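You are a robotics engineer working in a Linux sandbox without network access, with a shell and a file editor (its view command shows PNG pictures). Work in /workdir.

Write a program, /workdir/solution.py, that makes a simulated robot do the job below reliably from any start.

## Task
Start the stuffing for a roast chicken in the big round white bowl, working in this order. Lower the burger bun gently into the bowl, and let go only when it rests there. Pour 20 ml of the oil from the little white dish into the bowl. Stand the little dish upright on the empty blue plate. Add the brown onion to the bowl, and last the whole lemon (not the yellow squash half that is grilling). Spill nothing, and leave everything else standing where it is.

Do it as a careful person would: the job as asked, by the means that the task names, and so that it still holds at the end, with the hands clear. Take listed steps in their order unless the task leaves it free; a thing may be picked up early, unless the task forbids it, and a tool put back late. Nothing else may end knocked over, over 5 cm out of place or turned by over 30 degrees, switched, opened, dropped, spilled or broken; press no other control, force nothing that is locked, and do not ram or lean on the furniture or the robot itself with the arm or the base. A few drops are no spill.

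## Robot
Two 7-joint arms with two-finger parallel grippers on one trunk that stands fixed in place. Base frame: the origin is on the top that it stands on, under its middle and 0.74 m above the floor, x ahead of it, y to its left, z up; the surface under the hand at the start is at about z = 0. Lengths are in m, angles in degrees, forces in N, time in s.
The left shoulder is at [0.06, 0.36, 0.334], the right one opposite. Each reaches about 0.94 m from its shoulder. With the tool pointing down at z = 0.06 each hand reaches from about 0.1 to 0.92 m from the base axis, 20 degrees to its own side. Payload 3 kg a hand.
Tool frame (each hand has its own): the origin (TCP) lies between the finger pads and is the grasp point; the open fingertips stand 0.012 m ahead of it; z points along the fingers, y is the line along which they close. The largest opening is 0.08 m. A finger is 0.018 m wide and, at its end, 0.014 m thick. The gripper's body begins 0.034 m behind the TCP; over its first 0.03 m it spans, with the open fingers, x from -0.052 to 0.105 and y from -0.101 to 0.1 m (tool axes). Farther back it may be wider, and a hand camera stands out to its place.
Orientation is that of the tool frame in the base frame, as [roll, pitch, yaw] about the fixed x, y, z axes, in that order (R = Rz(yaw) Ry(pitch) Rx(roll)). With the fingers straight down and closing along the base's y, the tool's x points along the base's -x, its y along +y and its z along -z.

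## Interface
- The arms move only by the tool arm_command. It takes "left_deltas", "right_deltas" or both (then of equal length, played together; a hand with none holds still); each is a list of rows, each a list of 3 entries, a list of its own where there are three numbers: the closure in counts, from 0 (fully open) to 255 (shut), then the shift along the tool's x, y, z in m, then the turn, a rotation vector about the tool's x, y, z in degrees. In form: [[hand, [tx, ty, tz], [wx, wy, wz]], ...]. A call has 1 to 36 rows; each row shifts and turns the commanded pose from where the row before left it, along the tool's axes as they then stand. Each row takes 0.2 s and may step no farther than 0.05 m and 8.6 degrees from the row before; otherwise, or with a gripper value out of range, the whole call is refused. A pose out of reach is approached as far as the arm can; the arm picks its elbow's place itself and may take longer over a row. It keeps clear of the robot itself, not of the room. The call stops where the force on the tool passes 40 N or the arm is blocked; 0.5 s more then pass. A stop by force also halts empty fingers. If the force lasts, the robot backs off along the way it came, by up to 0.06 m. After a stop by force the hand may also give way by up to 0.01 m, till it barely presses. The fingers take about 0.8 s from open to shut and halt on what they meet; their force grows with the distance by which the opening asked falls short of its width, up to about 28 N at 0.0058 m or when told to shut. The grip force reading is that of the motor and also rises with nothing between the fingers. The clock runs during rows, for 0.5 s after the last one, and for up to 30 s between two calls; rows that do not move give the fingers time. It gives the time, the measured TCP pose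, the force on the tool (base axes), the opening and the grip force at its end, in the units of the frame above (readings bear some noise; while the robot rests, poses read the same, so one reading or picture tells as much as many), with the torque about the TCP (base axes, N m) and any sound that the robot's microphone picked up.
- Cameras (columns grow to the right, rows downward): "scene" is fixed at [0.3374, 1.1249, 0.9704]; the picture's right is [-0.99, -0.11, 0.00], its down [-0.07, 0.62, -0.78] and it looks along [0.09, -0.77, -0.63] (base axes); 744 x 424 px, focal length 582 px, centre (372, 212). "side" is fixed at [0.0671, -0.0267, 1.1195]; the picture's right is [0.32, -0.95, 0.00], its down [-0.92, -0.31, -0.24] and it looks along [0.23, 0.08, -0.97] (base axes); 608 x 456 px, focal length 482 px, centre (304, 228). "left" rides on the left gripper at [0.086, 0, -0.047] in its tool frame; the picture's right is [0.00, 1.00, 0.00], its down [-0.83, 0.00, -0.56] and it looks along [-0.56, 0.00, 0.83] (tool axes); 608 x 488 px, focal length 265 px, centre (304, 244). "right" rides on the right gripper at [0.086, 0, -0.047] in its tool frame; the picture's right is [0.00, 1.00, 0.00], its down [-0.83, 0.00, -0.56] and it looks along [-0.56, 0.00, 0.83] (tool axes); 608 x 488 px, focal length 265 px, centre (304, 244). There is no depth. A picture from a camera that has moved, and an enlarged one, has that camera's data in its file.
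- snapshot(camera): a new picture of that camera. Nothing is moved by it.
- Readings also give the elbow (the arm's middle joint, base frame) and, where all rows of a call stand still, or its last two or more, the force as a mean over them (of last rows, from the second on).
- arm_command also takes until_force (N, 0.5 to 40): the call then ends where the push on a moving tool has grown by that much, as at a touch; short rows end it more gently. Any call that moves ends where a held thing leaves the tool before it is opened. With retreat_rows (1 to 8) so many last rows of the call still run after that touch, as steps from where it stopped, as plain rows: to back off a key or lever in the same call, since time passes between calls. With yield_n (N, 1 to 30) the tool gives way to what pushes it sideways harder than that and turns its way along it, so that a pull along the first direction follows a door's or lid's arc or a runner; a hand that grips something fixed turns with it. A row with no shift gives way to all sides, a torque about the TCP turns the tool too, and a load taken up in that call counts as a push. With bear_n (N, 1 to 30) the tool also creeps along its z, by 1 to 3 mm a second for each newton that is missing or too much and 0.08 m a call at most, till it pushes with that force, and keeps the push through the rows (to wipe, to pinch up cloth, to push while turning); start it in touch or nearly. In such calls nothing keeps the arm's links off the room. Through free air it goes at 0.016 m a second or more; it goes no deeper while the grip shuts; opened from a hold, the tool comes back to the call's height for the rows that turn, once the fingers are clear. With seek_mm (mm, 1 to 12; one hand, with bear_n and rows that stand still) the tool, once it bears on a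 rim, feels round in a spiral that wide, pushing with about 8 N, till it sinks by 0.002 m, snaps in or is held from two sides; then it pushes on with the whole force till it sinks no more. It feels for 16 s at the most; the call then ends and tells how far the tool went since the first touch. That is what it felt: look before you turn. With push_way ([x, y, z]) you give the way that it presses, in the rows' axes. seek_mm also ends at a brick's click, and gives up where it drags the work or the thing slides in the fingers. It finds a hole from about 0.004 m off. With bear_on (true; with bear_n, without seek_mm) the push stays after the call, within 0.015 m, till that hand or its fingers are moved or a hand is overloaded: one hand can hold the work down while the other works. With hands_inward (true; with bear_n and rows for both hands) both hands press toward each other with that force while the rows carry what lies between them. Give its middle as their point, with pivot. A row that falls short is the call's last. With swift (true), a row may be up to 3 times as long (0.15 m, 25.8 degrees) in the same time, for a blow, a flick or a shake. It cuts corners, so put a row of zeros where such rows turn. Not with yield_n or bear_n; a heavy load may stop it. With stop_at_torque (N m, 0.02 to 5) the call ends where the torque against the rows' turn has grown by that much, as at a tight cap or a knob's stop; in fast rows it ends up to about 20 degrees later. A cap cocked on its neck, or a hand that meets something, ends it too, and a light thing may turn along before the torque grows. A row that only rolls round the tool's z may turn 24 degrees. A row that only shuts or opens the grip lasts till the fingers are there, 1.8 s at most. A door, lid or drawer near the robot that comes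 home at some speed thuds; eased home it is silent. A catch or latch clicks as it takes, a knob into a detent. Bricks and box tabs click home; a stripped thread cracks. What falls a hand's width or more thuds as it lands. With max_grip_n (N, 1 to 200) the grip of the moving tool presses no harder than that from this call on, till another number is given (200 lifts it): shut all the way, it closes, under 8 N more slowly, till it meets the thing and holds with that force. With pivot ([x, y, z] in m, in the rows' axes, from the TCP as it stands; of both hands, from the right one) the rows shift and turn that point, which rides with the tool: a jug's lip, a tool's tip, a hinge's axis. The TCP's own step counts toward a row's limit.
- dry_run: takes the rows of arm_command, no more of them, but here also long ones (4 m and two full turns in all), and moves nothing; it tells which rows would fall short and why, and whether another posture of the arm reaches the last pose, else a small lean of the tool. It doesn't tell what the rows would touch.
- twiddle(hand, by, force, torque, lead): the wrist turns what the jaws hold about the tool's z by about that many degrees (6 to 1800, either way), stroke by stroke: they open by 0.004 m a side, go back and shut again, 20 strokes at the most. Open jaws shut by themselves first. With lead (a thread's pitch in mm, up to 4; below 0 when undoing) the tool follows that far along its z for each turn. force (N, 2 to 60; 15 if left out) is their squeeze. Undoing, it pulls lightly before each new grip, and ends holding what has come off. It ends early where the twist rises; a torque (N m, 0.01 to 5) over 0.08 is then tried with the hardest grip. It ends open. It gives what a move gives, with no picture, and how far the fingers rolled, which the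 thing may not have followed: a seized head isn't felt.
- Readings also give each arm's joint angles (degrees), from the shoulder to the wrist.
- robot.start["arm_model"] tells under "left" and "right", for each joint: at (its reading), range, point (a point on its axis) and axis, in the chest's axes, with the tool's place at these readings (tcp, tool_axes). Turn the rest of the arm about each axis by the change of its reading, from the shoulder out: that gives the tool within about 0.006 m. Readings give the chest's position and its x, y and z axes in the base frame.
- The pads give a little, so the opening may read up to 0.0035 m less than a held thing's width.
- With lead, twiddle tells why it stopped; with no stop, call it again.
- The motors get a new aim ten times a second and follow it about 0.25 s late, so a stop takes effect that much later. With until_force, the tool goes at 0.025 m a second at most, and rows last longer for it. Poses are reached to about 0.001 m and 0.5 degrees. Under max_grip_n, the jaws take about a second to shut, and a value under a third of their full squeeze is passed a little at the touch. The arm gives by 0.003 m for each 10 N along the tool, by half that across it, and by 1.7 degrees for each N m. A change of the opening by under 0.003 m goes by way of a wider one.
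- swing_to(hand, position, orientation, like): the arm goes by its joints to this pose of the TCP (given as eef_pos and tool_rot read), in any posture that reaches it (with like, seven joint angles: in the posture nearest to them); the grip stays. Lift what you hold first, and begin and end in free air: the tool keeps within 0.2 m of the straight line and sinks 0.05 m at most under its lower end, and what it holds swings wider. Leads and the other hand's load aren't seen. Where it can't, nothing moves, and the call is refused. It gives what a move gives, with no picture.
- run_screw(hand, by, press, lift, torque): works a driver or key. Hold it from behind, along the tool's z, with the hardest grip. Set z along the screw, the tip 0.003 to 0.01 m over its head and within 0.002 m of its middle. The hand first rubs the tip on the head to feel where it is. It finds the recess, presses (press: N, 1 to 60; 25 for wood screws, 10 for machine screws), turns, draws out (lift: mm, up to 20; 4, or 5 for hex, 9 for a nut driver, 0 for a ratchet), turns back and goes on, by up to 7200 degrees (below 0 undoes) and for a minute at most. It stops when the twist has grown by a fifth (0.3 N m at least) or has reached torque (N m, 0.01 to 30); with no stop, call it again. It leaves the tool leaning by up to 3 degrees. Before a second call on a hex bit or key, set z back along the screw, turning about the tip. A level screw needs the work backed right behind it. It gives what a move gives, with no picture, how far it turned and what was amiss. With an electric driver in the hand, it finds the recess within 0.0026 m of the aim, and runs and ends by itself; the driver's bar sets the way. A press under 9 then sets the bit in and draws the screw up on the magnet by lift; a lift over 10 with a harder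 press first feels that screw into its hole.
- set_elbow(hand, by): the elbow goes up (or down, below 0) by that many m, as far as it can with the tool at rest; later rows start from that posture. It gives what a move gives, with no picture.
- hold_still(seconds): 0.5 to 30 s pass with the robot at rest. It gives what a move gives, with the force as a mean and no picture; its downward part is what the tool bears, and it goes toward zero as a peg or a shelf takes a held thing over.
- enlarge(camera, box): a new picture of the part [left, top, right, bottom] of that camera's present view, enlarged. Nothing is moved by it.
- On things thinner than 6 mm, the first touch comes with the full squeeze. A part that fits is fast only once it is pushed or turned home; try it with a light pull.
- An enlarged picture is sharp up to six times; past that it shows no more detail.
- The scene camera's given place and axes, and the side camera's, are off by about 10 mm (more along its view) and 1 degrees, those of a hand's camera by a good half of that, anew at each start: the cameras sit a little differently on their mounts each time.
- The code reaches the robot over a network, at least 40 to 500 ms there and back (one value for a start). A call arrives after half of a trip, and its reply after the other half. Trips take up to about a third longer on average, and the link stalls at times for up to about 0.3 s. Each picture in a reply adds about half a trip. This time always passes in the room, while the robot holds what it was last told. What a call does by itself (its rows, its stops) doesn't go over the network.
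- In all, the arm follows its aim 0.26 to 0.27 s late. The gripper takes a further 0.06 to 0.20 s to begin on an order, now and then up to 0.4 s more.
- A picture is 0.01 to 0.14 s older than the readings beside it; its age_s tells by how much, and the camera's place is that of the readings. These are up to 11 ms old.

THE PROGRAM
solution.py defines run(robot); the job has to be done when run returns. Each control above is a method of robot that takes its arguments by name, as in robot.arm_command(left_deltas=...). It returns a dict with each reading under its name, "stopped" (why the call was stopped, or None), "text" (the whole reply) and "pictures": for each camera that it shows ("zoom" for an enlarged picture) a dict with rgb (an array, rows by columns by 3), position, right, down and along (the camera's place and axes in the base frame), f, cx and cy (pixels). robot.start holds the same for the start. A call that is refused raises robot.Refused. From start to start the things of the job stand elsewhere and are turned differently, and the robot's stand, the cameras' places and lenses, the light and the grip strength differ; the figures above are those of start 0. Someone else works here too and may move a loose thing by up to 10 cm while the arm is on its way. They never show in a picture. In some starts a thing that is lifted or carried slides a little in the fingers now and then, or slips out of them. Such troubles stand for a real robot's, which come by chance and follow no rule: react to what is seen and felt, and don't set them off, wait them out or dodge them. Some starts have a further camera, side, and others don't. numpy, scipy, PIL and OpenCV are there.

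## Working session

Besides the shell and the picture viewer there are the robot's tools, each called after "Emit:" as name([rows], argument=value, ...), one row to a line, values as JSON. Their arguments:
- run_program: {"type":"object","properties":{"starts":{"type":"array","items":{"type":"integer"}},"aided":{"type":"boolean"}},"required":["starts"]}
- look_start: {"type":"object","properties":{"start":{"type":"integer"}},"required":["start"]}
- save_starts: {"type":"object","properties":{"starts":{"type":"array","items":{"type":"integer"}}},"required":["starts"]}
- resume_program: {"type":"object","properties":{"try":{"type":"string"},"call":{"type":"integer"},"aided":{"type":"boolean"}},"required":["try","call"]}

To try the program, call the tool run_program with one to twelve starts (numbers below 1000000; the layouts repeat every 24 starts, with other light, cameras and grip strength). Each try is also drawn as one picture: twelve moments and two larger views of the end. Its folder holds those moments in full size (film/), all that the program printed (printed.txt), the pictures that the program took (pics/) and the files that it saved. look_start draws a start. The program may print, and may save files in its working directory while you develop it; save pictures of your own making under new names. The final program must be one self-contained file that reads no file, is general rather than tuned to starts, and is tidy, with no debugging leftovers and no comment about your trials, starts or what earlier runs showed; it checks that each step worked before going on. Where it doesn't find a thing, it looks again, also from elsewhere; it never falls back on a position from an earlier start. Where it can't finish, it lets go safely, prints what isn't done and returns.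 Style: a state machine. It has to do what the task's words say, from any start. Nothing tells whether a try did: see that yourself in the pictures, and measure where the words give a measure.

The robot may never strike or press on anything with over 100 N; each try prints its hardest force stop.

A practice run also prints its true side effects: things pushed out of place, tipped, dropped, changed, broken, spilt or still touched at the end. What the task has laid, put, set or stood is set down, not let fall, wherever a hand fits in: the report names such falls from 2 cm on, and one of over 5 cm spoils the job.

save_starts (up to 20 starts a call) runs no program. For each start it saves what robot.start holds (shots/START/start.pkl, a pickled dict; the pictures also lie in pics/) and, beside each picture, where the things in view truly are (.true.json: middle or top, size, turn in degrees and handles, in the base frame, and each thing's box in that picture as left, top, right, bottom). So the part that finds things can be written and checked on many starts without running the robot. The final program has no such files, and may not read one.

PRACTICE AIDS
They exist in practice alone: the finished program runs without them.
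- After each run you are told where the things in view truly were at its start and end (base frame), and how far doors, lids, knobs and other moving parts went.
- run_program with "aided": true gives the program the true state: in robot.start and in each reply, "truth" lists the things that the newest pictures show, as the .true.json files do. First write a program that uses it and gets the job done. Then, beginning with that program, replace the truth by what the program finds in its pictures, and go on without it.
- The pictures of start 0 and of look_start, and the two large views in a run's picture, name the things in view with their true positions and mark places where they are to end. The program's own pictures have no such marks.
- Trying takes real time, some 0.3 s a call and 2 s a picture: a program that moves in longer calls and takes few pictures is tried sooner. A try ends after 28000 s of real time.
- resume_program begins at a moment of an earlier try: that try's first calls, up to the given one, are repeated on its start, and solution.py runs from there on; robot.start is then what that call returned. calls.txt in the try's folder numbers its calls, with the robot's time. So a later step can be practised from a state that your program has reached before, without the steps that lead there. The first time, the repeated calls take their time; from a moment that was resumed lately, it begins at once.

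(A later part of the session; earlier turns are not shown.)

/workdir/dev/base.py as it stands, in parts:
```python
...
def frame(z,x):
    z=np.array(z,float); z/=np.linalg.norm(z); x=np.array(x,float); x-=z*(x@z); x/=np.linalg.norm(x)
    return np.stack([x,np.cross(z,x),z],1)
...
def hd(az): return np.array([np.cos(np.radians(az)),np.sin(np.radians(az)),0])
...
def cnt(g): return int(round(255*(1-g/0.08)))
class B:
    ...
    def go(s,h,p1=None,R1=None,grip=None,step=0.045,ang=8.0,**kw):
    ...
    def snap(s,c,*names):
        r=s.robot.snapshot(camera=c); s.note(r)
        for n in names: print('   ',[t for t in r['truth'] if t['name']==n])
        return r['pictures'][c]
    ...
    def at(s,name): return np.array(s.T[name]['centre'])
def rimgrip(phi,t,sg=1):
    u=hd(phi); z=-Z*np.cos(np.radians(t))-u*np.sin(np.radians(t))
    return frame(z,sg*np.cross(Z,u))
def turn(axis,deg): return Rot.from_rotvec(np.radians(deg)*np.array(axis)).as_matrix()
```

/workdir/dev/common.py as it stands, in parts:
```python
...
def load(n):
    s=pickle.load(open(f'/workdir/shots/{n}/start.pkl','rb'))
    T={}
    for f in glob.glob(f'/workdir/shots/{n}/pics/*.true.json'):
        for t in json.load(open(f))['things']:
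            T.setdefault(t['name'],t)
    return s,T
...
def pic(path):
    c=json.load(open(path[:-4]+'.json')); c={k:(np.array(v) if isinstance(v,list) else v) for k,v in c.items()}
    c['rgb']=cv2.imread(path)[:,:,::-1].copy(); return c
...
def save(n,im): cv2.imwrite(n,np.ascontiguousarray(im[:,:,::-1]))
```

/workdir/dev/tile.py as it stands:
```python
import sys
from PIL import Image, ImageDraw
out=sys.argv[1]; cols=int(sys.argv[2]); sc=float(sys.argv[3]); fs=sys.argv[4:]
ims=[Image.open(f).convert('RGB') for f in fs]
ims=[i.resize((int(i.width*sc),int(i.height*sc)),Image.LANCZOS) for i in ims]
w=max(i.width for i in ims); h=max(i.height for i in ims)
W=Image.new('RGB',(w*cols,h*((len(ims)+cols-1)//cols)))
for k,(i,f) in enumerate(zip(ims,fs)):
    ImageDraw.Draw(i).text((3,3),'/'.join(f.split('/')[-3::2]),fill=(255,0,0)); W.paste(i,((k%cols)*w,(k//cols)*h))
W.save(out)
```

Emit:
run_program(starts=[9], aided=true)

```text
start 9: the program ran to its end; ended at 1044 s after 79 calls; force stops 0; side effects: oil dish tipped; oil dish is still touched; picture: runs/009_start9/film.png
truly, at the start (base frame, m): burger bun middle [0.37, 0.228, 0.138]; white vegetable bowl middle [0.667, -0.127, 0.033], turned 77.0 degrees; white oil dish middle [0.453, -0.092, 0.015], turned 133.0 degrees; blue meat plate middle [0.63, 0.21, 0.013], turned -90.0 degrees; onion middle [0.316, 0.357, 0.039], turned -98.0 degrees; lemon middle [0.258, 0.105, 0.029]; yellow squash half middle [0.537, 0.48, 0.209], turned -90.0 degrees; lid middle [0.7, -0.43, 0.282], turned -70.0 degrees; thick chicken breast middle [0.608, 0.585, 0.216]; pepper mill middle [0.72, -0.35, 0.09], turned -90.0 degrees; salt shaker middle [0.63, -0.34, 0.044], turned -90.0 degrees; barbecue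 sauce bottle flip lid middle [0.43, -0.44, 0.2], turned to -0.0 degrees (shut 0.0, open 150.0); olive oil bottle middle [0.7, -0.43, 0.144], turned -70.0 degrees; drink can middle [0.37, 0.23, 0.058], turned -90.0 degrees; dial middle [0.55, -0.43, 0.048], turned to 0.0 degrees (shut 0.0, open 355.0); cast iron grate middle [0.615, 0.682, 0.193], turned -85.0 degrees
truly, at the end (base frame, m): burger bun middle [0.37, 0.228, 0.138]; white vegetable bowl middle [0.667, -0.127, 0.033], turned 77.0 degrees; white oil dish middle [0.667, -0.176, 0.119], turned 136.0 degrees; blue meat plate middle [0.63, 0.21, 0.013], turned -90.0 degrees; onion middle [0.316, 0.357, 0.039], turned -98.0 degrees; lemon middle [0.258, 0.105, 0.029]; pepper mill middle [0.72, -0.35, 0.09], turned -90.0 degrees; salt shaker middle [0.63, -0.34, 0.044], turned -90.0 degrees; olive oil bottle middle [0.7, -0.43, 0.144], turned -70.0 degrees; lid middle [0.7, -0.43, 0.282], turned -70.0 degrees; dial middle [0.55, -0.43, 0.048], turned to 0.0 degrees (shut 0.0, open 355.0); yellow squash half middle [0.537, 0.48, 0.209], turned -90.0 degrees; kitchen timer middle [0.55, -0.43, 0.017], turned -90.0 degrees; thick chicken breast middle [0.608, 0.585, 0.216]; barbecue sauce bottle flip lid middle [0.43, -0.44, 0.2], turned to -0.0 degrees (shut 0.0, open 150.0); barbecue sauce bottle middle [0.43, -0.44, 0.098], turned -10.0 degrees
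truly, parts that move: barbecue sauce bottle flip lid turns from 0 (shut) to 150 (open) degrees: -0 at the start, -0 to -0 on the way, -0 at the end; dial turns from 0 (shut) to 355 (open) degrees: 0 at the start, 0 to 0 on the way, 0 at the end
110   1  42  14] 
right t 283.8 at [ 0.6672 -0.2058  0.1312] err [0.0002 0.0002 0.0007] 0.22 F [0.7, 0.6, -1.7] gap 0.0025 26.9 J [ 21  29  -6 110  -1  43  16] 
    dish [0.667, -0.174, 0.102] 20 [0.068, 0.137] []
   W -1.148 [-1.17, -1.18, -1.12, -1.12]
    dish [0.667, -0.173, 0.103] 20 [0.068, 0.137] []
right t 409.2 at [ 0.6671 -0.2058  0.1343] err [ 0.0001 -0.0006  0.001 ] 0.17 F [-0.7, 0.1, -1.3] gap 0.0025 26.7 J [ 22  29  -7 109  -3  44  18] 
right t 411.0 at [ 0.6662 -0.2059  0.1361] err [-0.0008 -0.0016  0.0001] 0.41 F [-0.1, -0.1, -1.4] gap 0.0025 26.7 J [ 23  29  -8 109  -5  45  20] 
    dish [0.666, -0.175, 0.105] 24 [0.067, 0.142] []
   W -1.057 [-1.04, -1.05, -1.09, -1.05]
    dish [0.666, -0.175, 0.105] 24 [0.067, 0.142] []
right t 536.6 at [ 0.6665 -0.2046  0.139 ] err [-0.0005 -0.0012  0.0003] 0.1 F [0.9, 0.1, -1.7] gap 0.0026 27.0 J [ 25  29  -9 108  -7  46  22] 
right t 538.2 at [ 0.6677 -0.2035  0.1415] err [ 0.0007 -0.0012  0.0002] 0.2 F [0.8, 0.5, -0.6] gap 0.0026 26.9 J [ 26  30 -10 107  -9  48  23] 
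    dish [0.667, -0.175, 0.108] 28 [0.067, 0.148] []
   W -1.0 [-0.97, -1.03, -0.96, -1.04]
    dish [0.667, -0.175, 0.107] 28 [0.066, 0.149] []
right t 663.8 at [ 0.6663 -0.2022  0.1451] err [-0.0007 -0.001   0.0012] 0.37 F [-0.2, 1.1, -1.1] gap 0.0026 27.1 J [ 27  29 -10 106 -10  50  25] 
right t 665.6 at [ 0.6665 -0.2006  0.1481] err [-0.0005 -0.0006  0.0016] 0.22 F [0.2, 0.0, -0.7] gap 0.0026 26.9 J [ 28  30 -11 106 -13  51  27] 
    dish [0.666, -0.175, 0.112] 32 [0.068, 0.157] []
   W -0.968 [-0.96, -0.95, -0.97, -0.99]
    dish [0.666, -0.175, 0.112] 32 [0.069, 0.156] []
right t 791.2 at [ 0.6667 -0.1997  0.1505] err [-0.0003 -0.001   0.0015] 0.32 F [-0.5, 0.2, -0.5] gap 0.0026 27.1 J [ 29  30 -12 105 -14  52  28] 
right t 792.8 at [ 0.6665 -0.1972  0.1525] err [-0.0005  0.      0.001 ] 0.14 F [0.2, 0.3, -1.3] gap 0.0026 27.3 J [ 30  30 -12 104 -16  54  29] 
    dish [0.666, -0.174, 0.115] 36 [0.069, 0.162] []
   W -0.958 [-0.95, -0.93, -0.98, -0.97]
    dish [0.666, -0.174, 0.115] 36 [0.069, 0.162] []
right t 918.2 at [ 0.6663 -0.1979  0.1556] err [-0.0007 -0.0021  0.0017] 0.22 F [0.8, 0.5, -2.5] gap 0.0026 26.9 J [ 33  31 -15 103 -16  56  30] 
right t 920.0 at [ 0.6673 -0.1965  0.1581] err [ 0.0003 -0.0023  0.0018] 0.1 F [0.0, 1.2, -0.7] gap 0.0026 26.9 J [ 34  31 -16 102 -17  57  31] 
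    dish [0.667, -0.176, 0.119] 40 [0.07, 0.169] []
   W -0.885 [-0.86, -0.9, -0.93, -0.85]
    dish [0.667, -0.176, 0.119] 40 [0.07, 0.169] []
```

```bash
cd /workdir; d=$(ls -d runs/* | tail -1); echo $d; sed 's/err.*F \[/F [/; s/ J .*//' $d/printed.txt | head -24;  grep -E "W|dish" $d/printed.txt | tail -n +8; python3 dev/tile.py dev/v.png 6 0.55 $(ls $d/pics/*.png | grep -v 000_)
```

```text
runs/009_start9
left t 2.9 at [0.4019 0.5468 0.4491] F [-0.3, 0.7, 0.3] gap 0.0801 0.1
right t 4.7 at [ 0.4549 -0.1326  0.1802] F [-0.2, -0.4, -0.2] gap 0.0246 0.0
right t 6.1 at [ 0.4519 -0.1353  0.0602] F [0.0, -1.1, 0.7] gap 0.0246 0.0
    dish [0.453, -0.092, 0.015] 0 [0.0, 0.03] []
right t 8.7 at [ 0.4515 -0.1325  0.0309] F [0.0, 0.4, 0.5] gap 0.0246 0.0
    dish [0.453, -0.092, 0.015] 0 [0.0, 0.03] []
right t 11.8 at [ 0.4523 -0.1323  0.032 ] F [0.0, -1.3, 3.2] gap 0.0046 11.1
    dish [0.452, -0.093, 0.015] 1 [0.0, 0.031] []
right t 13.7 at [ 0.4521 -0.1323  0.032 ] F [-0.2, -0.7, 3.3] gap 0.0041 27.3
    dish [0.452, -0.093, 0.015] 1 [0.0, 0.031] []
right t 16.3 at [ 0.4517 -0.1339  0.0506] F [0.1, -0.2, -1.0] gap 0.0039 26.4
    dish [0.452, -0.095, 0.031] 5 [0.01, 0.051] []
right t 19.2 at [ 0.4519 -0.1334  0.1399] F [0.4, -0.2, -0.8] gap 0.0025 26.9
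    dish [0.452, -0.095, 0.119] 6 [0.098, 0.14] []
right t 24.4 at [ 0.6672 -0.2086  0.1082] F [0.3, 0.6, -0.4] gap 0.0025 27.5
    dish [0.667, -0.17, 0.088] 6 [0.067, 0.109] []
   W -1.16 [-1.1, -1.16, -1.2, -1.18]
right t 149.7 at [ 0.6663 -0.2087  0.1137] F [-0.4, 0.1, -0.2] gap 0.0025 26.8
right t 151.4 at [ 0.6669 -0.2093  0.1171] F [0.3, 0.3, -0.7] gap 0.0025 27.0
right t 153.2 at [ 0.6664 -0.2075  0.1201] F [0.1, 1.1, -0.2] gap 0.0025 26.8
right t 154.8 at [ 0.667  -0.2086  0.1225] F [0.2, -0.5, -1.1] gap 0.0025 27.1
right t 156.4 at [ 0.6669 -0.2072  0.1254] F [0.3, -0.6, -1.2] gap 0.0025 27.3
    dish [0.667, -0.174, 0.098] 16 [0.067, 0.129] []
   W -1.128 [-1.14, -1.14, -1.13, -1.1]
   W -1.16 [-1.1, -1.16, -1.2, -1.18]
    dish [0.667, -0.174, 0.098] 16 [0.067, 0.129] []
   W -1.128 [-1.14, -1.14, -1.13, -1.1]
    dish [0.667, -0.174, 0.098] 16 [0.067, 0.129] []
    dish [0.667, -0.174, 0.102] 20 [0.068, 0.137] []
   W -1.148 [-1.17, -1.18, -1.12, -1.12]
    dish [0.667, -0.173, 0.103] 20 [0.068, 0.137] []
    dish [0.666, -0.175, 0.105] 24 [0.067, 0.142] []
   W -1.057 [-1.04, -1.05, -1.09, -1.05]
    dish [0.666, -0.175, 0.105] 24 [0.067, 0.142] []
    dish [0.667, -0.175, 0.108] 28 [0.067, 0.148] []
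   W -1.0 [-0.97, -1.03, -0.96, -1.04]
    dish [0.667, -0.175, 0.107] 28 [0.066, 0.149] []
    dish [0.666, -0.175, 0.112] 32 [0.068, 0.157] []
   W -0.968 [-0.96, -0.95, -0.97, -0.99]
    dish [0.666, -0.175, 0.112] 32 [0.069, 0.156] []
    dish [0.666, -0.174, 0.115] 36 [0.069, 0.162] []
   W -0.958 [-0.95, -0.93, -0.98, -0.97]
    dish [0.666, -0.174, 0.115] 36 [0.069, 0.162] []
    dish [0.667, -0.176, 0.119] 40 [0.07, 0.169] []
   W -0.885 [-0.86, -0.9, -0.93, -0.85]
    dish [0.667, -0.176, 0.119] 40 [0.07, 0.169] []
```

View /workdir/dev/v.png

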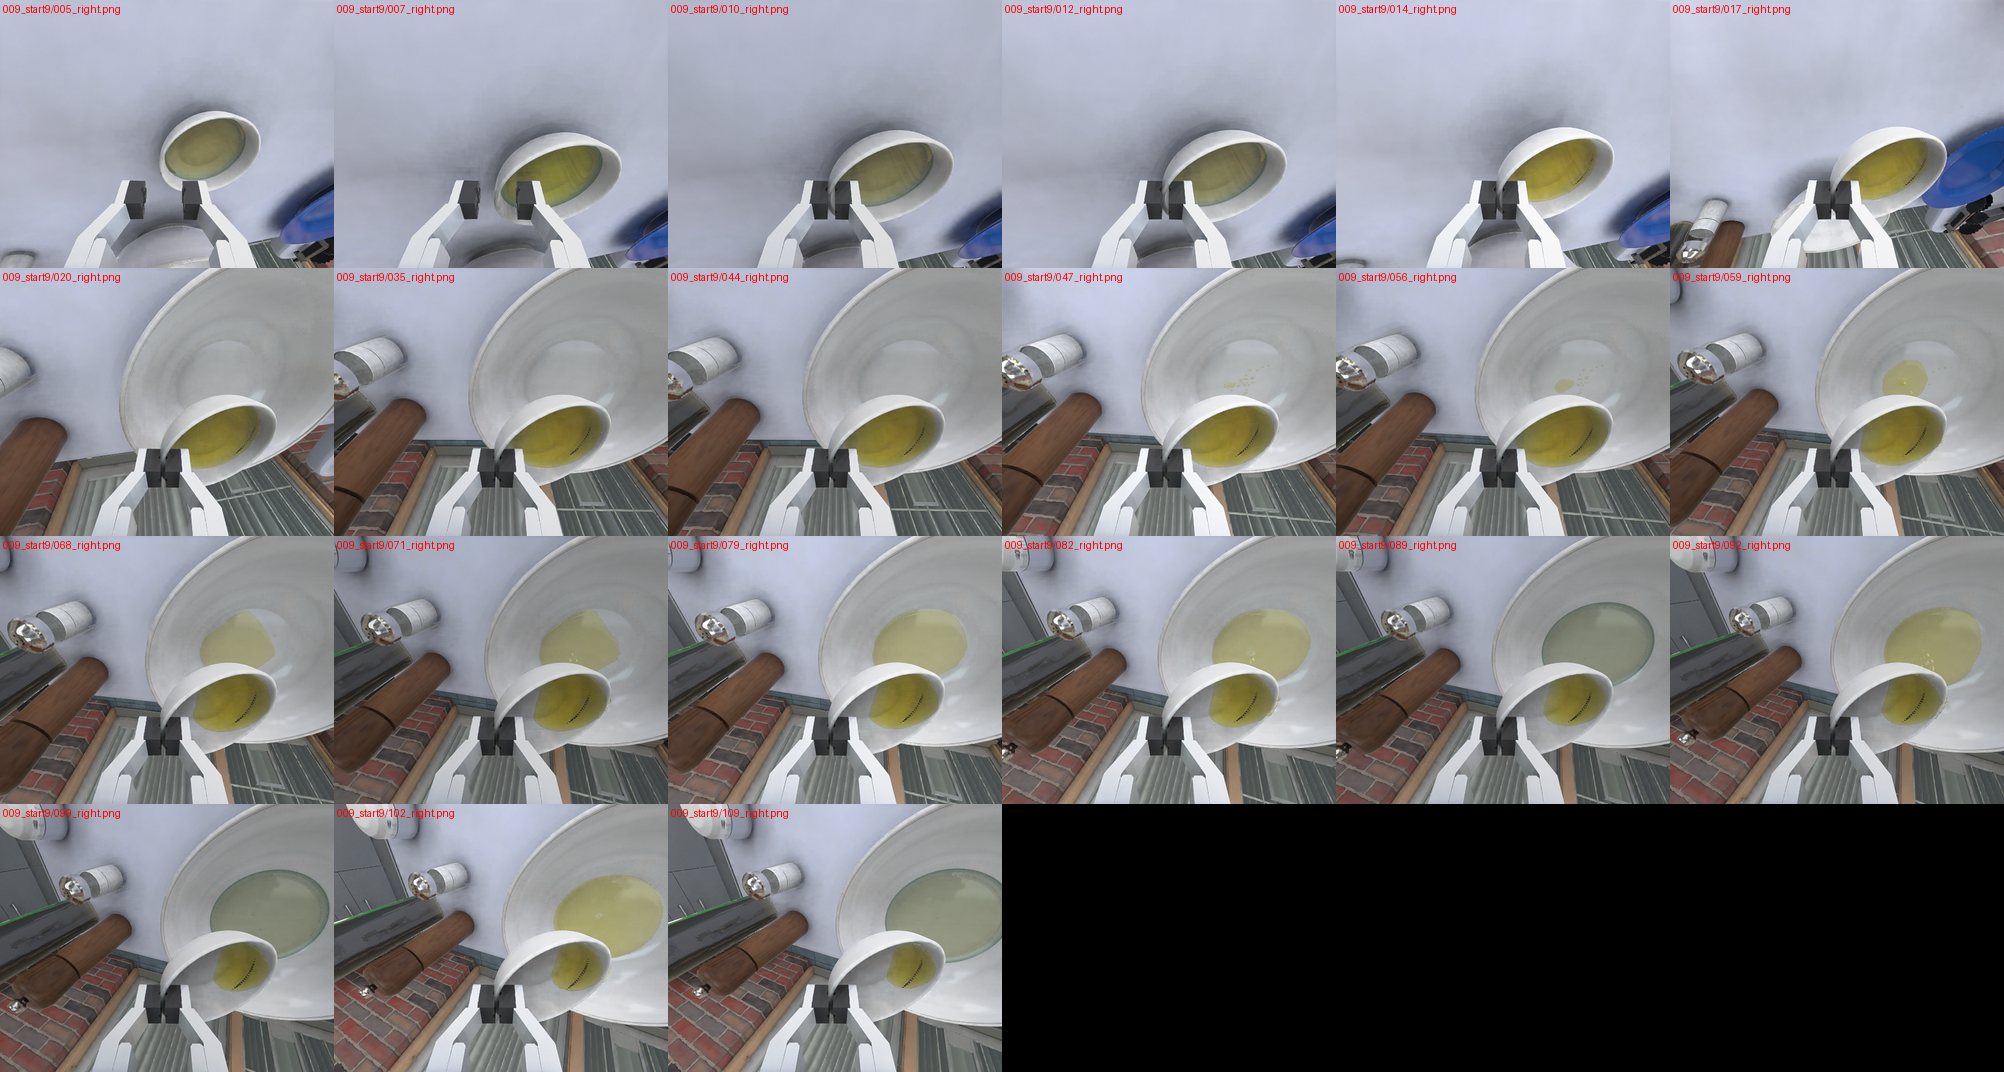

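```bash
cd /workdir
head -16 runs/009_start9/calls.txt | tr '\n' ';'; cat dev/base.py > solution.py; cat >> solution.py <<'EOF'
def run(robot):
    b=B(robot); D='white oil dish'
    dish=np.array([0.453,-0.092,0.015])
    def c():
        b.snap('right'); t=b.T[D]; print('    dish',t['centre'],t.get('tilt'),t.get('foot_top_z'))
    phi=-90; R=rimgrip(phi,10,-1); u=hd(phi)
    tip=np.r_[dish[:2],0.019]+0.0385*u; G=tip-0.012*R[:,2]
    lip0=np.r_[dish[:2],0.03]-0.041*u-G
    L=np.r_[0.45,-0.05,0.08]
    b.go('right',L-lip0,R,step=0.012)
    ax=np.cross(Z,-u); a=0
    for a in (13,26):
        Q=turn(ax,a); b.go('right',L-Q@lip0,Q@R,ang=0.7)
    for i in range(5):
        c(); robot.hold_still(seconds=2)
    b.go('right',L-turn(ax,-6)@lip0,turn(ax,-6)@R,ang=2); c()
EOF
```

```text
1 2.9 s arm_command;2 4.7 s arm_command;3 6.1 s arm_command;4 6.4 s snapshot;5 8.7 s arm_command;6 8.9 s snapshot;7 11.8 s arm_command;8 12.1 s snapshot;9 13.7 s arm_command;10 14.0 s snapshot;11 16.3 s arm_command;12 16.5 s snapshot;13 19.2 s arm_command;14 19.5 s snapshot;15 24.4 s arm_command;16 24.7 s snapshot;
```

Emit:
resume_program(try="runs/009_start9", call=13, aided=true)

```text
start 9: the program ran to its end; ended at 50 s after 15 calls; force stops 0; side effects: spilled 21 ml or g; oil dish is still touched; something was spilt; picture: runs/010_start9/film.png
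truly, at the start (base frame, m): burger bun middle [0.37, 0.228, 0.138]; white vegetable bowl middle [0.667, -0.127, 0.033], turned 77.0 degrees; white oil dish middle [0.453, -0.092, 0.015], turned 133.0 degrees; blue meat plate middle [0.63, 0.21, 0.013], turned -90.0 degrees; onion middle [0.316, 0.357, 0.039], turned -98.0 degrees; lemon middle [0.258, 0.105, 0.029]; yellow squash half middle [0.537, 0.48, 0.209], turned -90.0 degrees; lid middle [0.7, -0.43, 0.282], turned -70.0 degrees; thick chicken breast middle [0.608, 0.585, 0.216]; pepper mill middle [0.72, -0.35, 0.09], turned -90.0 degrees; salt shaker middle [0.63, -0.34, 0.044], turned -90.0 degrees; barbecue sauce bottle flip lid middle [0.43, -0.44, 0.2], turned to -0.0 degrees (shut 0.0, open 150.0); olive oil bottle middle [0.7, -0.43, 0.144], turned -70.0 degrees; drink can middle [0.37, 0.23, 0.058], turned -90.0 degrees; dial middle [0.55, -0.43, 0.048], turned to 0.0 degrees (shut 0.0, open 355.0); cast iron grate middle [0.615, 0.682, 0.193], turned -85.0 degrees
truly, at the end (base frame, m): burger bun middle [0.37, 0.228, 0.138]; white vegetable bowl middle [0.667, -0.127, 0.033], turned 77.0 degrees; white oil dish middle [0.45, -0.089, 0.056], turned 132.0 degrees; blue meat plate middle [0.63, 0.21, 0.013], turned -90.0 degrees; onion middle [0.316, 0.357, 0.039], turned -98.0 degrees; lemon middle [0.258, 0.105, 0.029]; salt shaker middle [0.63, -0.34, 0.044], turned -90.0 degrees; yellow squash half middle [0.537, 0.48, 0.209], turned -90.0 degrees; barbecue sauce bottle middle [0.43, -0.44, 0.098], turned -10.0 degrees; thick chicken breast middle [0.608, 0.585, 0.216]; dial middle [0.55, -0.43, 0.048], turned to 0.0 degrees (shut 0.0, open 355.0); barbecue sauce bottle flip lid middle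 [0.43, -0.44, 0.2], turned to -0.0 degrees (shut 0.0, open 150.0); pepper mill middle [0.72, -0.35, 0.09], turned -90.0 degrees; cast iron grate middle [0.615, 0.682, 0.193], turned -85.0 degrees; drink can middle [0.37, 0.23, 0.058], turned -90.0 degrees; olive oil bottle middle [0.7, -0.43, 0.144], turned -70.0 degrees
truly, parts that move: barbecue sauce bottle flip lid turns from 0 (shut) to 150 (open) degrees: -0 at the start, -0 to -0 on the way, -0 at the end; dial turns from 0 (shut) to 355 (open) degrees: 0 at the start, 0 to 0 on the way, 0 at the end
right t 19.8 at [ 0.4508 -0.1306  0.0817] err [0.0008 0.001  0.0009] 0.33 F [-0.3, 1.2, -1.5] gap 0.0034 26.7 J [ 20  14  11 148  24  15   8] 
right t 24.4 at [ 0.4503 -0.1296  0.099 ] err [ 0.0003 -0.0003 -0.0001] 0.33 F [0.0, 0.9, -1.9] gap 0.0034 27.2 J [ 34  11  -3 145  -4  25  35] 
right t 29.0 at [ 0.4511 -0.1228  0.1179] err [0.0011 0.0002 0.0014] 0.32 F [0.3, -0.2, -0.9] gap 0.0034 26.7 J [ 40  11  -6 139 -18  40  50] 
    dish [0.451, -0.097, 0.083] 32 [0.039, 0.127]
    dish [0.451, -0.097, 0.083] 32 [0.039, 0.127]
    dish [0.451, -0.097, 0.083] 32 [0.039, 0.127]
    dish [0.451, -0.097, 0.083] 32 [0.039, 0.127]
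    dish [0.451, -0.097, 0.083] 32 [0.039, 0.127]
right t 49.0 at [ 0.4496 -0.1294  0.0718] err [-0.0004  0.0018 -0.0005] 0.3 F [-1.0, 0.7, -0.9] gap 0.0034 27.4 J [ 11  16  20 147  42  12 -10] 
    dish [0.45, -0.089, 0.056] 1 [0.041, 0.072]
```

```bash
cd /workdir; cat dev/base.py > solution.py; cat >> solution.py <<'EOF'
def run(robot):
    b=B(robot); D='white oil dish'
    import io,contextlib
    out=[]
    def c():
        b.snap('right'); t=b.T[D]; out.append(f"dish {t['centre']} {t.get('tilt')} {t.get('foot_top_z')} gap {b.r['right_finger_gap']} {b.r['right_gripper_force']} F {b.r['right_wrist_force']}")
    def zoom(h,P,half):
        k=b.snap(h); d=np.array(P)-k['position']; z=d@k['along']; u=k['cx']+k['f']*(d@k['right'])/z; v=k['cy']+k['f']*(d@k['down'])/z; w=k['f']*half/z; H,W=k['rgb'].shape[:2]
        robot.enlarge(camera=h,box=[int(max(0,u-w)),int(max(0,v-w*.8)),int(min(W,u+w)),int(min(H,v+w*.8))])
    with contextlib.redirect_stdout(io.StringIO()):
        dish=b.at(D)
        phi=90; R=rimgrip(phi,16,1); u=hd(phi)
        b.go('right',dish+[0,0,0.3],frame(-Z,[-1,0,0]))
        b.go('right',dish+[0.02,0,0.06]); zoom('right',dish,0.07)
        tip=np.r_[dish[:2],0.020]+0.0385*u; G=tip-0.012*R[:,2]
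        b.go('right',G-0.03*R[:,2],R,grip=cnt(0.024)); c()
        b.go('right',G,R,step=0.005); c()
        b.go('right',grip=255,max_grip_n=200); c()
        b.go('right',G+0.05*Z,step=0.005); c()
        lip0=np.r_[dish[:2],0.03]-0.041*u-G; L=G+lip0+0.05*Z
        ax=np.cross(Z,-u)
        for a in (20,40,60,80):
            Q=turn(ax,a); b.go('right',L-Q@lip0+Z*a*0.001,Q@R,ang=3)
        robot.hold_still(seconds=5); c()
    print('\n'.join(out))
EOF
```

```text
(no output)
```

Emit:
run_program(starts=[9,6,12,20], aided=true)

```text
start 9: the program ran to its end; ended at 29 s after 18 calls; force stops 0; side effects: oil dish tipped; spilled 35 ml or g; oil dish is still touched; something was spilt; picture: runs/011_start9/film.png
truly, at the start (base frame, m): burger bun middle [0.37, 0.228, 0.138]; white vegetable bowl middle [0.667, -0.127, 0.033], turned 77.0 degrees; white oil dish middle [0.453, -0.092, 0.015], turned 133.0 degrees; blue meat plate middle [0.63, 0.21, 0.013], turned -90.0 degrees; onion middle [0.316, 0.357, 0.039], turned -98.0 degrees; lemon middle [0.258, 0.105, 0.029]; yellow squash half middle [0.537, 0.48, 0.209], turned -90.0 degrees; lid middle [0.7, -0.43, 0.282], turned -70.0 degrees; thick chicken breast middle [0.608, 0.585, 0.216]; pepper mill middle [0.72, -0.35, 0.09], turned -90.0 degrees; salt shaker middle [0.63, -0.34, 0.044], turned -90.0 degrees; barbecue sauce bottle flip lid middle [0.43, -0.44, 0.2], turned to -0.0 degrees (shut 0.0, open 150.0); olive oil bottle middle [0.7, -0.43, 0.144], turned -70.0 degrees; drink can middle [0.37, 0.23, 0.058], turned -90.0 degrees; dial middle [0.55, -0.43, 0.048], turned to 0.0 degrees (shut 0.0, open 355.0); cast iron grate middle [0.615, 0.682, 0.193], turned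 -85.0 degrees
truly, at the end (base frame, m): burger bun middle [0.37, 0.228, 0.138]; white vegetable bowl middle [0.667, -0.127, 0.033], turned 77.0 degrees; white oil dish middle [0.453, -0.109, 0.199], turned 168.0 degrees; blue meat plate middle [0.63, 0.21, 0.013], turned -90.0 degrees; onion middle [0.316, 0.357, 0.039], turned -98.0 degrees; lemon middle [0.258, 0.105, 0.029]; yellow squash half middle [0.537, 0.48, 0.209], turned -90.0 degrees; thick chicken breast middle [0.608, 0.585, 0.216]; barbecue sauce bottle flip lid middle [0.43, -0.44, 0.2], turned to -0.0 degrees (shut 0.0, open 150.0); salt shaker middle [0.63, -0.34, 0.044], turned -90.0 degrees; barbecue sauce bottle middle [0.43, -0.44, 0.098], turned -10.0 degrees; dial middle [0.55, -0.43, 0.048], turned to 0.0 degrees (shut 0.0, open 355.0); pepper mill middle [0.72, -0.35, 0.09], turned -90.0 degrees; drink can middle [0.37, 0.23, 0.058], turned -90.0 degrees; kitchen timer middle [0.55, -0.43, 0.017], turned -90.0 degrees; lid middle [0.7, -0.43, 0.282], turned -70.0 degrees
truly, parts that move: barbecue sauce bottle flip lid turns from 0 (shut) to 150 (open) degrees: -0 at the start, -0 to -0 on the way, -0 at the end; dial turns from 0 (shut) to 355 (open) degrees: 0 at the start, 0 to 0 on the way, 0 at the end
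dish [0.453, -0.092, 0.015] 0 [0.0, 0.03] gap 0.0246 0.0 F [-0.9, -0.1, -1.2]
dish [0.453, -0.092, 0.015] 0 [0.0, 0.03] gap 0.0246 0.0 F [0.1, -0.3, -0.8]
dish [0.452, -0.091, 0.015] 1 [0.0, 0.031] gap 0.0032 26.5 F [0.5, -0.8, 1.0]
dish [0.453, -0.091, 0.065] 1 [0.05, 0.081] gap 0.003 26.9 F [0.1, -0.4, -0.8]
dish [0.453, -0.109, 0.199] 80 [0.138, 0.26] gap 0.0023 26.8 F [0.2, 0.9, -0.6]

start 6: the program ran to its end; ended at 31 s after 18 calls; force stops 0; side effects: oil dish tipped; spilled 35 ml or g; oil dish is still touched; something was spilt; picture: runs/011_start6/film.png
truly, at the start (base frame, m): burger bun middle [0.32, 0.078, 0.138]; white vegetable bowl middle [0.615, -0.233, 0.033], turned -101.0 degrees; white oil dish middle [0.413, -0.255, 0.015], turned 41.0 degrees; blue meat plate middle [0.58, 0.06, 0.013], turned -90.0 degrees; onion middle [0.209, 0.236, 0.039], turned 87.0 degrees; lemon middle [0.275, -0.124, 0.029]; lid middle [0.65, -0.58, 0.282], turned -70.0 degrees; pepper mill middle [0.67, -0.5, 0.09], turned -90.0 degrees; barbecue sauce bottle flip lid middle [0.38, -0.59, 0.2], turned to -0.0 degrees (shut 0.0, open 150.0); olive oil bottle middle [0.65, -0.58, 0.144], turned -70.0 degrees; thick chicken breast middle [0.558, 0.435, 0.216]; salt shaker middle [0.58, -0.49, 0.044], turned -90.0 degrees; short tongs middle [0.818, 0.154, 0.019], turned 175.0 degrees; dial middle [0.5, -0.58, 0.048], turned to 0.0 degrees (shut 0.0, open 355.0); barbecue sauce bottle middle [0.38, -0.59, 0.098], turned -10.0 degrees; drink can middle [0.32, 0.08, 0.058], turned -90.0 degrees
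truly, at the end (base frame, m): burger bun middle [0.32, 0.078, 0.138]; white vegetable bowl middle [0.615, -0.233, 0.033], turned -101.0 degrees; white oil dish middle [0.414, -0.274, 0.198], turned 9.0 degrees; blue meat plate middle [0.58, 0.06, 0.013], turned -90.0 degrees; onion middle [0.209, 0.236, 0.039], turned 87.0 degrees; lemon middle [0.275, -0.124, 0.029]; yellow squash half middle [0.487, 0.33, 0.209], turned -90.0 degrees; barbecue sauce bottle flip lid middle [0.38, -0.59, 0.2], turned to -0.0 degrees (shut 0.0, open 150.0); thick chicken breast middle [0.558, 0.435, 0.216]; salt shaker middle [0.58, -0.49, 0.044], turned -90.0 degrees; barbecue sauce bottle middle [0.38, -0.59, 0.098], turned -10.0 degrees; dial middle [0.5, -0.58, 0.048], turned to 0.0 degrees (shut 0.0, open 355.0); pepper mill middle [0.67, -0.5, 0.09], turned -90.0 degrees; short tongs middle [0.818, 0.154, 0.019], turned 175.0 degrees; kitchen timer middle [0.5, -0.58, 0.017], turned -90.0 degrees; lid middle [0.65, -0.58, 0.282], turned -70.0 degrees
truly, parts that move: barbecue sauce bottle flip lid turns from 0 (shut) to 150 (open) degrees: -0 at the start, -0 to -0 on the way, -0 at the end; dial turns from 0 (shut) to 355 (open) degrees: 0 at the start, 0 to 0 on the way, 0 at the end
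dish [0.413, -0.255, 0.015] 0 [0.0, 0.03] gap 0.0238 0.0 F [0.9, -0.9, 0.7]
dish [0.413, -0.255, 0.015] 0 [0.0, 0.03] gap 0.0238 0.0 F [-0.2, -0.3, 0.3]
dish [0.413, -0.254, 0.015] 1 [0.0, 0.031] gap 0.0044 32.4 F [-0.2, -0.5, 0.4]
dish [0.413, -0.254, 0.065] 1 [0.049, 0.08] gap 0.0044 32.1 F [-0.3, 0.6, -1.3]
dish [0.414, -0.274, 0.198] 80 [0.137, 0.259] gap 0.0043 32.1 F [0.2, -0.6, 0.0]

start 12: the program ran to its end; ended at 31 s after 18 calls; force stops 0; side effects: oil dish tipped; spilled 35 ml or g; oil dish is still touched; something was spilt; picture: runs/011_start12/film.png
truly, at the start (base frame, m): burger bun middle [0.32, 0.128, 0.138]; white vegetable bowl middle [0.564, -0.176, 0.033], turned -170.0 degrees; white oil dish middle [0.328, -0.335, 0.015], turned -82.0 degrees; blue meat plate middle [0.58, 0.11, 0.013], turned -90.0 degrees; onion middle [0.283, 0.24, 0.039], turned 53.0 degrees; lemon middle [0.294, -0.201, 0.029]; lid middle [0.65, -0.53, 0.282], turned -70.0 degrees; yellow squash half middle [0.487, 0.38, 0.209], turned -90.0 degrees; barbecue sauce bottle flip lid middle [0.38, -0.54, 0.2], turned to -0.0 degrees (shut 0.0, open 150.0); olive oil bottle middle [0.65, -0.53, 0.144], turned -70.0 degrees; pepper mill middle [0.67, -0.45, 0.09], turned -90.0 degrees; salt shaker middle [0.58, -0.44, 0.044], turned -90.0 degrees; thick chicken breast middle [0.558, 0.485, 0.216]; dial middle [0.5, -0.53, 0.048], turned to 0.0 degrees (shut 0.0, open 355.0); barbecue sauce bottle middle [0.38, -0.54, 0.098], turned -10.0 degrees; kitchen timer middle [0.5, -0.53, 0.017], turned -90.0 degrees
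truly, at the end (base frame, m): burger bun middle [0.32, 0.128, 0.138]; white vegetable bowl middle [0.564, -0.176, 0.033], turned -170.0 degrees; white oil dish middle [0.328, -0.352, 0.197], turned -40.0 degrees; blue meat plate middle [0.58, 0.11, 0.013], turned -90.0 degrees; onion middle [0.283, 0.24, 0.039], turned 53.0 degrees; lemon middle [0.294, -0.201, 0.029]; barbecue sauce bottle flip lid middle [0.38, -0.54, 0.2], turned to -0.0 degrees (shut 0.0, open 150.0); barbecue sauce bottle middle [0.38, -0.54, 0.098], turned -10.0 degrees; yellow squash half middle [0.487, 0.38, 0.209], turned -90.0 degrees; dial middle [0.5, -0.53, 0.048], turned to 0.0 degrees (shut 0.0, open 355.0); kitchen timer middle [0.5, -0.53, 0.017], turned -90.0 degrees; salt shaker middle [0.58, -0.44, 0.044], turned -90.0 degrees; thick chicken breast middle [0.558, 0.485, 0.216]; lid middle [0.65, -0.53, 0.282], turned -70.0 degrees; olive oil bottle middle [0.65, -0.53, 0.144], turned -70.0 degrees; pepper mill middle [0.67, -0.45, 0.09], turned -90.0 degrees
truly, parts that move: barbecue sauce bottle flip lid turns from 0 (shut) to 150 (open) degrees: -0 at the start, -0 to -0 on the way, -0 at the end; dial turns from 0 (shut) to 355 (open) degrees: 0 at the start, 0 to 0 on the way, 0 at the end
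dish [0.328, -0.335, 0.015] 0 [0.0, 0.03] gap 0.0248 0.1 F [0.1, 0.1, 0.8]
dish [0.328, -0.335, 0.015] 0 [0.0, 0.03] gap 0.0248 0.1 F [2.8, 1.5, 11.8]
dish [0.33, -0.333, 0.015] 0 [0.0, 0.03] gap 0.0027 37.4 F [4.3, 1.0, 12.9]
dish [0.327, -0.335, 0.062] 1 [0.046, 0.077] gap 0.0023 36.9 F [-0.1, 0.4, -0.6]
dish [0.328, -0.352, 0.197] 80 [0.145, 0.249] gap 0.0025 36.7 F [-0.2, 0.3, -0.7]

start 20: the program ran to its end; ended at 26 s after 18 calls; force stops 0; side effects: none; picture: runs/011_start20/film.png
truly, at the start (base frame, m): burger bun middle [0.32, 0.078, 0.138]; white vegetable bowl middle [0.518, -0.262, 0.033], turned -154.0 degrees; white oil dish middle [0.261, -0.28, 0.015], turned 117.0 degrees; blue meat plate middle [0.58, 0.06, 0.013], turned -90.0 degrees; onion middle [0.246, 0.271, 0.039], turned 19.0 degrees; lemon middle [0.299, -0.125, 0.029]; yellow squash half middle [0.487, 0.33, 0.209], turned -90.0 degrees; lid middle [0.65, -0.58, 0.282], turned -70.0 degrees; drink can middle [0.32, 0.08, 0.058], turned -90.0 degrees; barbecue sauce bottle flip lid middle [0.38, -0.59, 0.2], turned to -0.0 degrees (shut 0.0, open 150.0); salt shaker middle [0.58, -0.49, 0.044], turned -90.0 degrees; pepper mill middle [0.67, -0.5, 0.09], turned -90.0 degrees; thick chicken breast middle [0.558, 0.435, 0.216]; olive oil bottle middle [0.65, -0.58, 0.144], turned -70.0 degrees; barbecue sauce bottle middle [0.38, -0.59, 0.098], turned -10.0 degrees; dial middle [0.5, -0.58, 0.048], turned to 0.0 degrees (shut 0.0, open 355.0)
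truly, at the end (base frame, m): burger bun middle [0.32, 0.078, 0.138]; white vegetable bowl middle [0.518, -0.262, 0.033], turned -154.0 degrees; white oil dish middle [0.261, -0.28, 0.015], turned 117.0 degrees; blue meat plate middle [0.58, 0.06, 0.013], turned -90.0 degrees; onion middle [0.246, 0.271, 0.039], turned 19.0 degrees; lemon middle [0.299, -0.125, 0.029]; yellow squash half middle [0.487, 0.33, 0.209], turned -90.0 degrees; drink can middle [0.32, 0.08, 0.058], turned -90.0 degrees; barbecue sauce bottle flip lid middle [0.38, -0.59, 0.2], turned to -0.0 degrees (shut 0.0, open 150.0); thick chicken breast middle [0.558, 0.435, 0.216]
truly, parts that move: barbecue sauce bottle flip lid turns from 0 (shut) to 150 (open) degrees: -0 at the start, -0 to -0 on the way, -0 at the end; dial turns from 0 (shut) to 355 (open) degrees: 0 at the start, 0 to 0 on the way, 0 at the end
dish [0.261, -0.28, 0.015] 0 [0.0, 0.03] gap 0.0241 0.0 F [0.5, 0.1, 0.7]
dish [0.261, -0.28, 0.015] 0 [0.0, 0.03] gap 0.0241 0.1 F [-0.6, 0.7, 1.1]
dish [0.261, -0.28, 0.015] 0 [0.0, 0.03] gap 0.0002 27.6 F [0.4, -0.5, -0.5]
dish [0.261, -0.28, 0.015] 0 [0.0, 0.03] gap 0.0002 27.6 F [0.0, -0.4, -0.1]
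dish [0.261, -0.28, 0.015] 0 [0.0, 0.03] gap 0.0002 27.3 F [-0.6, 0.8, 0.6]
```

```bash
cd /workdir; python3 dev/tile.py dev/v.png 4 0.7 runs/01[1-4]*/pics/*zoom.png
```

```text
(no output)
```

View /workdir/dev/v.png

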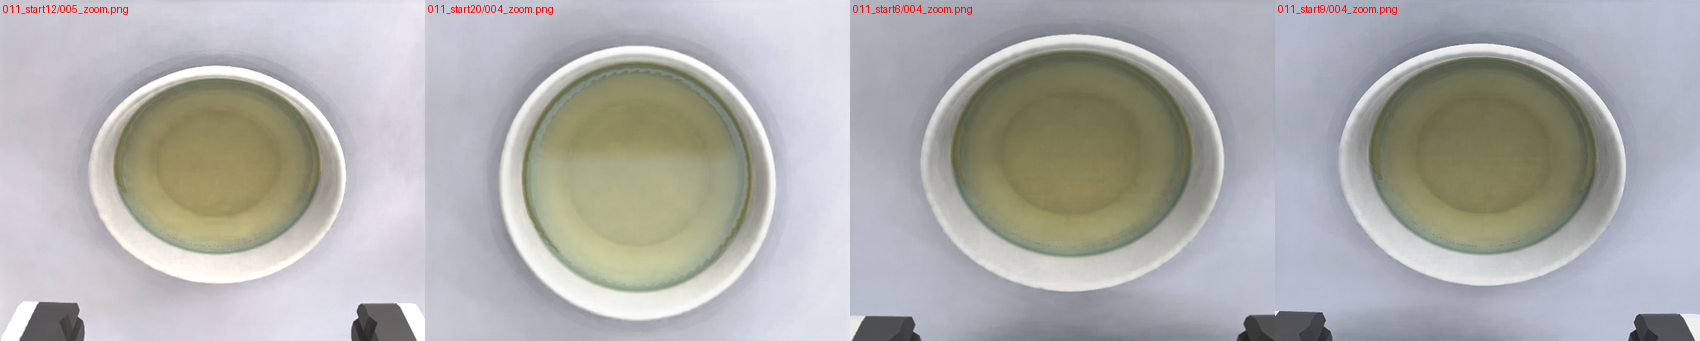

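```bash
cd /workdir
cd dev; python3 -c "
from common import *
from scipy.spatial.transform import Rotation as Rot
for n in range(0,24,3):
    s,T=load(n)
    for h in ('left','right'):
        c=s['pictures'][h]; R=Rot.from_euler('xyz',s[h+'_tool_rot'],degrees=True).as_matrix()
        print(n,h,c['rgb'].shape,c['f'],(R.T@(c['position']-s[h+'_eef_pos'])).round(4),(R.T@c['along']).round(3),s[h+'_finger_gap'])
ims=[]
for f in ['011_start9/pics/011','011_start6/pics/013','009_start9/pics/082','009_start9/pics/020']:
    g=sorted(glob.glob('../runs/'+f[:-3]+'*right.png')); g=[x for x in g if x.split('/')[-1][:3]>=f[-3:]][0]
    ims.append(cv2.resize(pic(g)['rgb'][200:440,60:560],None,fx=2,fy=2,interpolation=cv2.INTER_CUBIC))
save('v.png',np.vstack([np.hstack(ims[:2]),np.hstack(ims[2:])]))
"
```

```text
0 left (488, 608, 3) 265.3 [ 0.0861  0.0004 -0.0466] [-0.564 -0.002  0.826] 0.08
0 right (488, 608, 3) 265.3 [ 0.0857  0.0001 -0.0476] [-0.564 -0.002  0.826] 0.0801
3 left (488, 608, 3) 265.3 [ 0.0853 -0.0003 -0.0467] [-0.562  0.     0.827] 0.0799
3 right (488, 608, 3) 265.3 [ 0.0861  0.     -0.0476] [-0.562  0.     0.827] 0.08
6 left (488, 608, 3) 265.3 [ 0.0858  0.0005 -0.0463] [-0.562 -0.001  0.827] 0.0801
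6 right (488, 608, 3) 265.3 [ 0.0855 -0.0003 -0.0476] [-0.562 -0.001  0.827] 0.0801
9 left (488, 608, 3) 265.3 [ 0.0854  0.0001 -0.0467] [-0.563 -0.     0.827] 0.0801
9 right (488, 608, 3) 265.3 [ 0.086  -0.0003 -0.0478] [-0.562 -0.001  0.827] 0.0798
12 left (488, 608, 3) 265.3 [ 0.0853 -0.0001 -0.0467] [-0.564 -0.     0.826] 0.0801
12 right (488, 608, 3) 265.3 [ 0.0858 -0.     -0.0475] [-0.564 -0.001  0.826] 0.0798
15 left (488, 608, 3) 265.3 [ 0.0861  0.0003 -0.0472] [-0.563  0.001  0.826] 0.0802
15 right (488, 608, 3) 265.3 [ 0.0858 -0.0001 -0.0475] [-0.563  0.001  0.826] 0.0801
18 left (488, 608, 3) 265.3 [ 0.0862  0.0005 -0.0465] [-0.562  0.     0.827] 0.0799
18 right (488, 608, 3) 265.3 [ 0.0855 -0.0001 -0.0479] [-0.562  0.     0.827] 0.0802
21 left (488, 608, 3) 265.3 [ 0.0859  0.0006 -0.0466] [-0.563 -0.001  0.826] 0.08
21 right (488, 608, 3) 265.3 [ 0.0855  0.0001 -0.0474] [-0.563 -0.001  0.826] 0.0801
```

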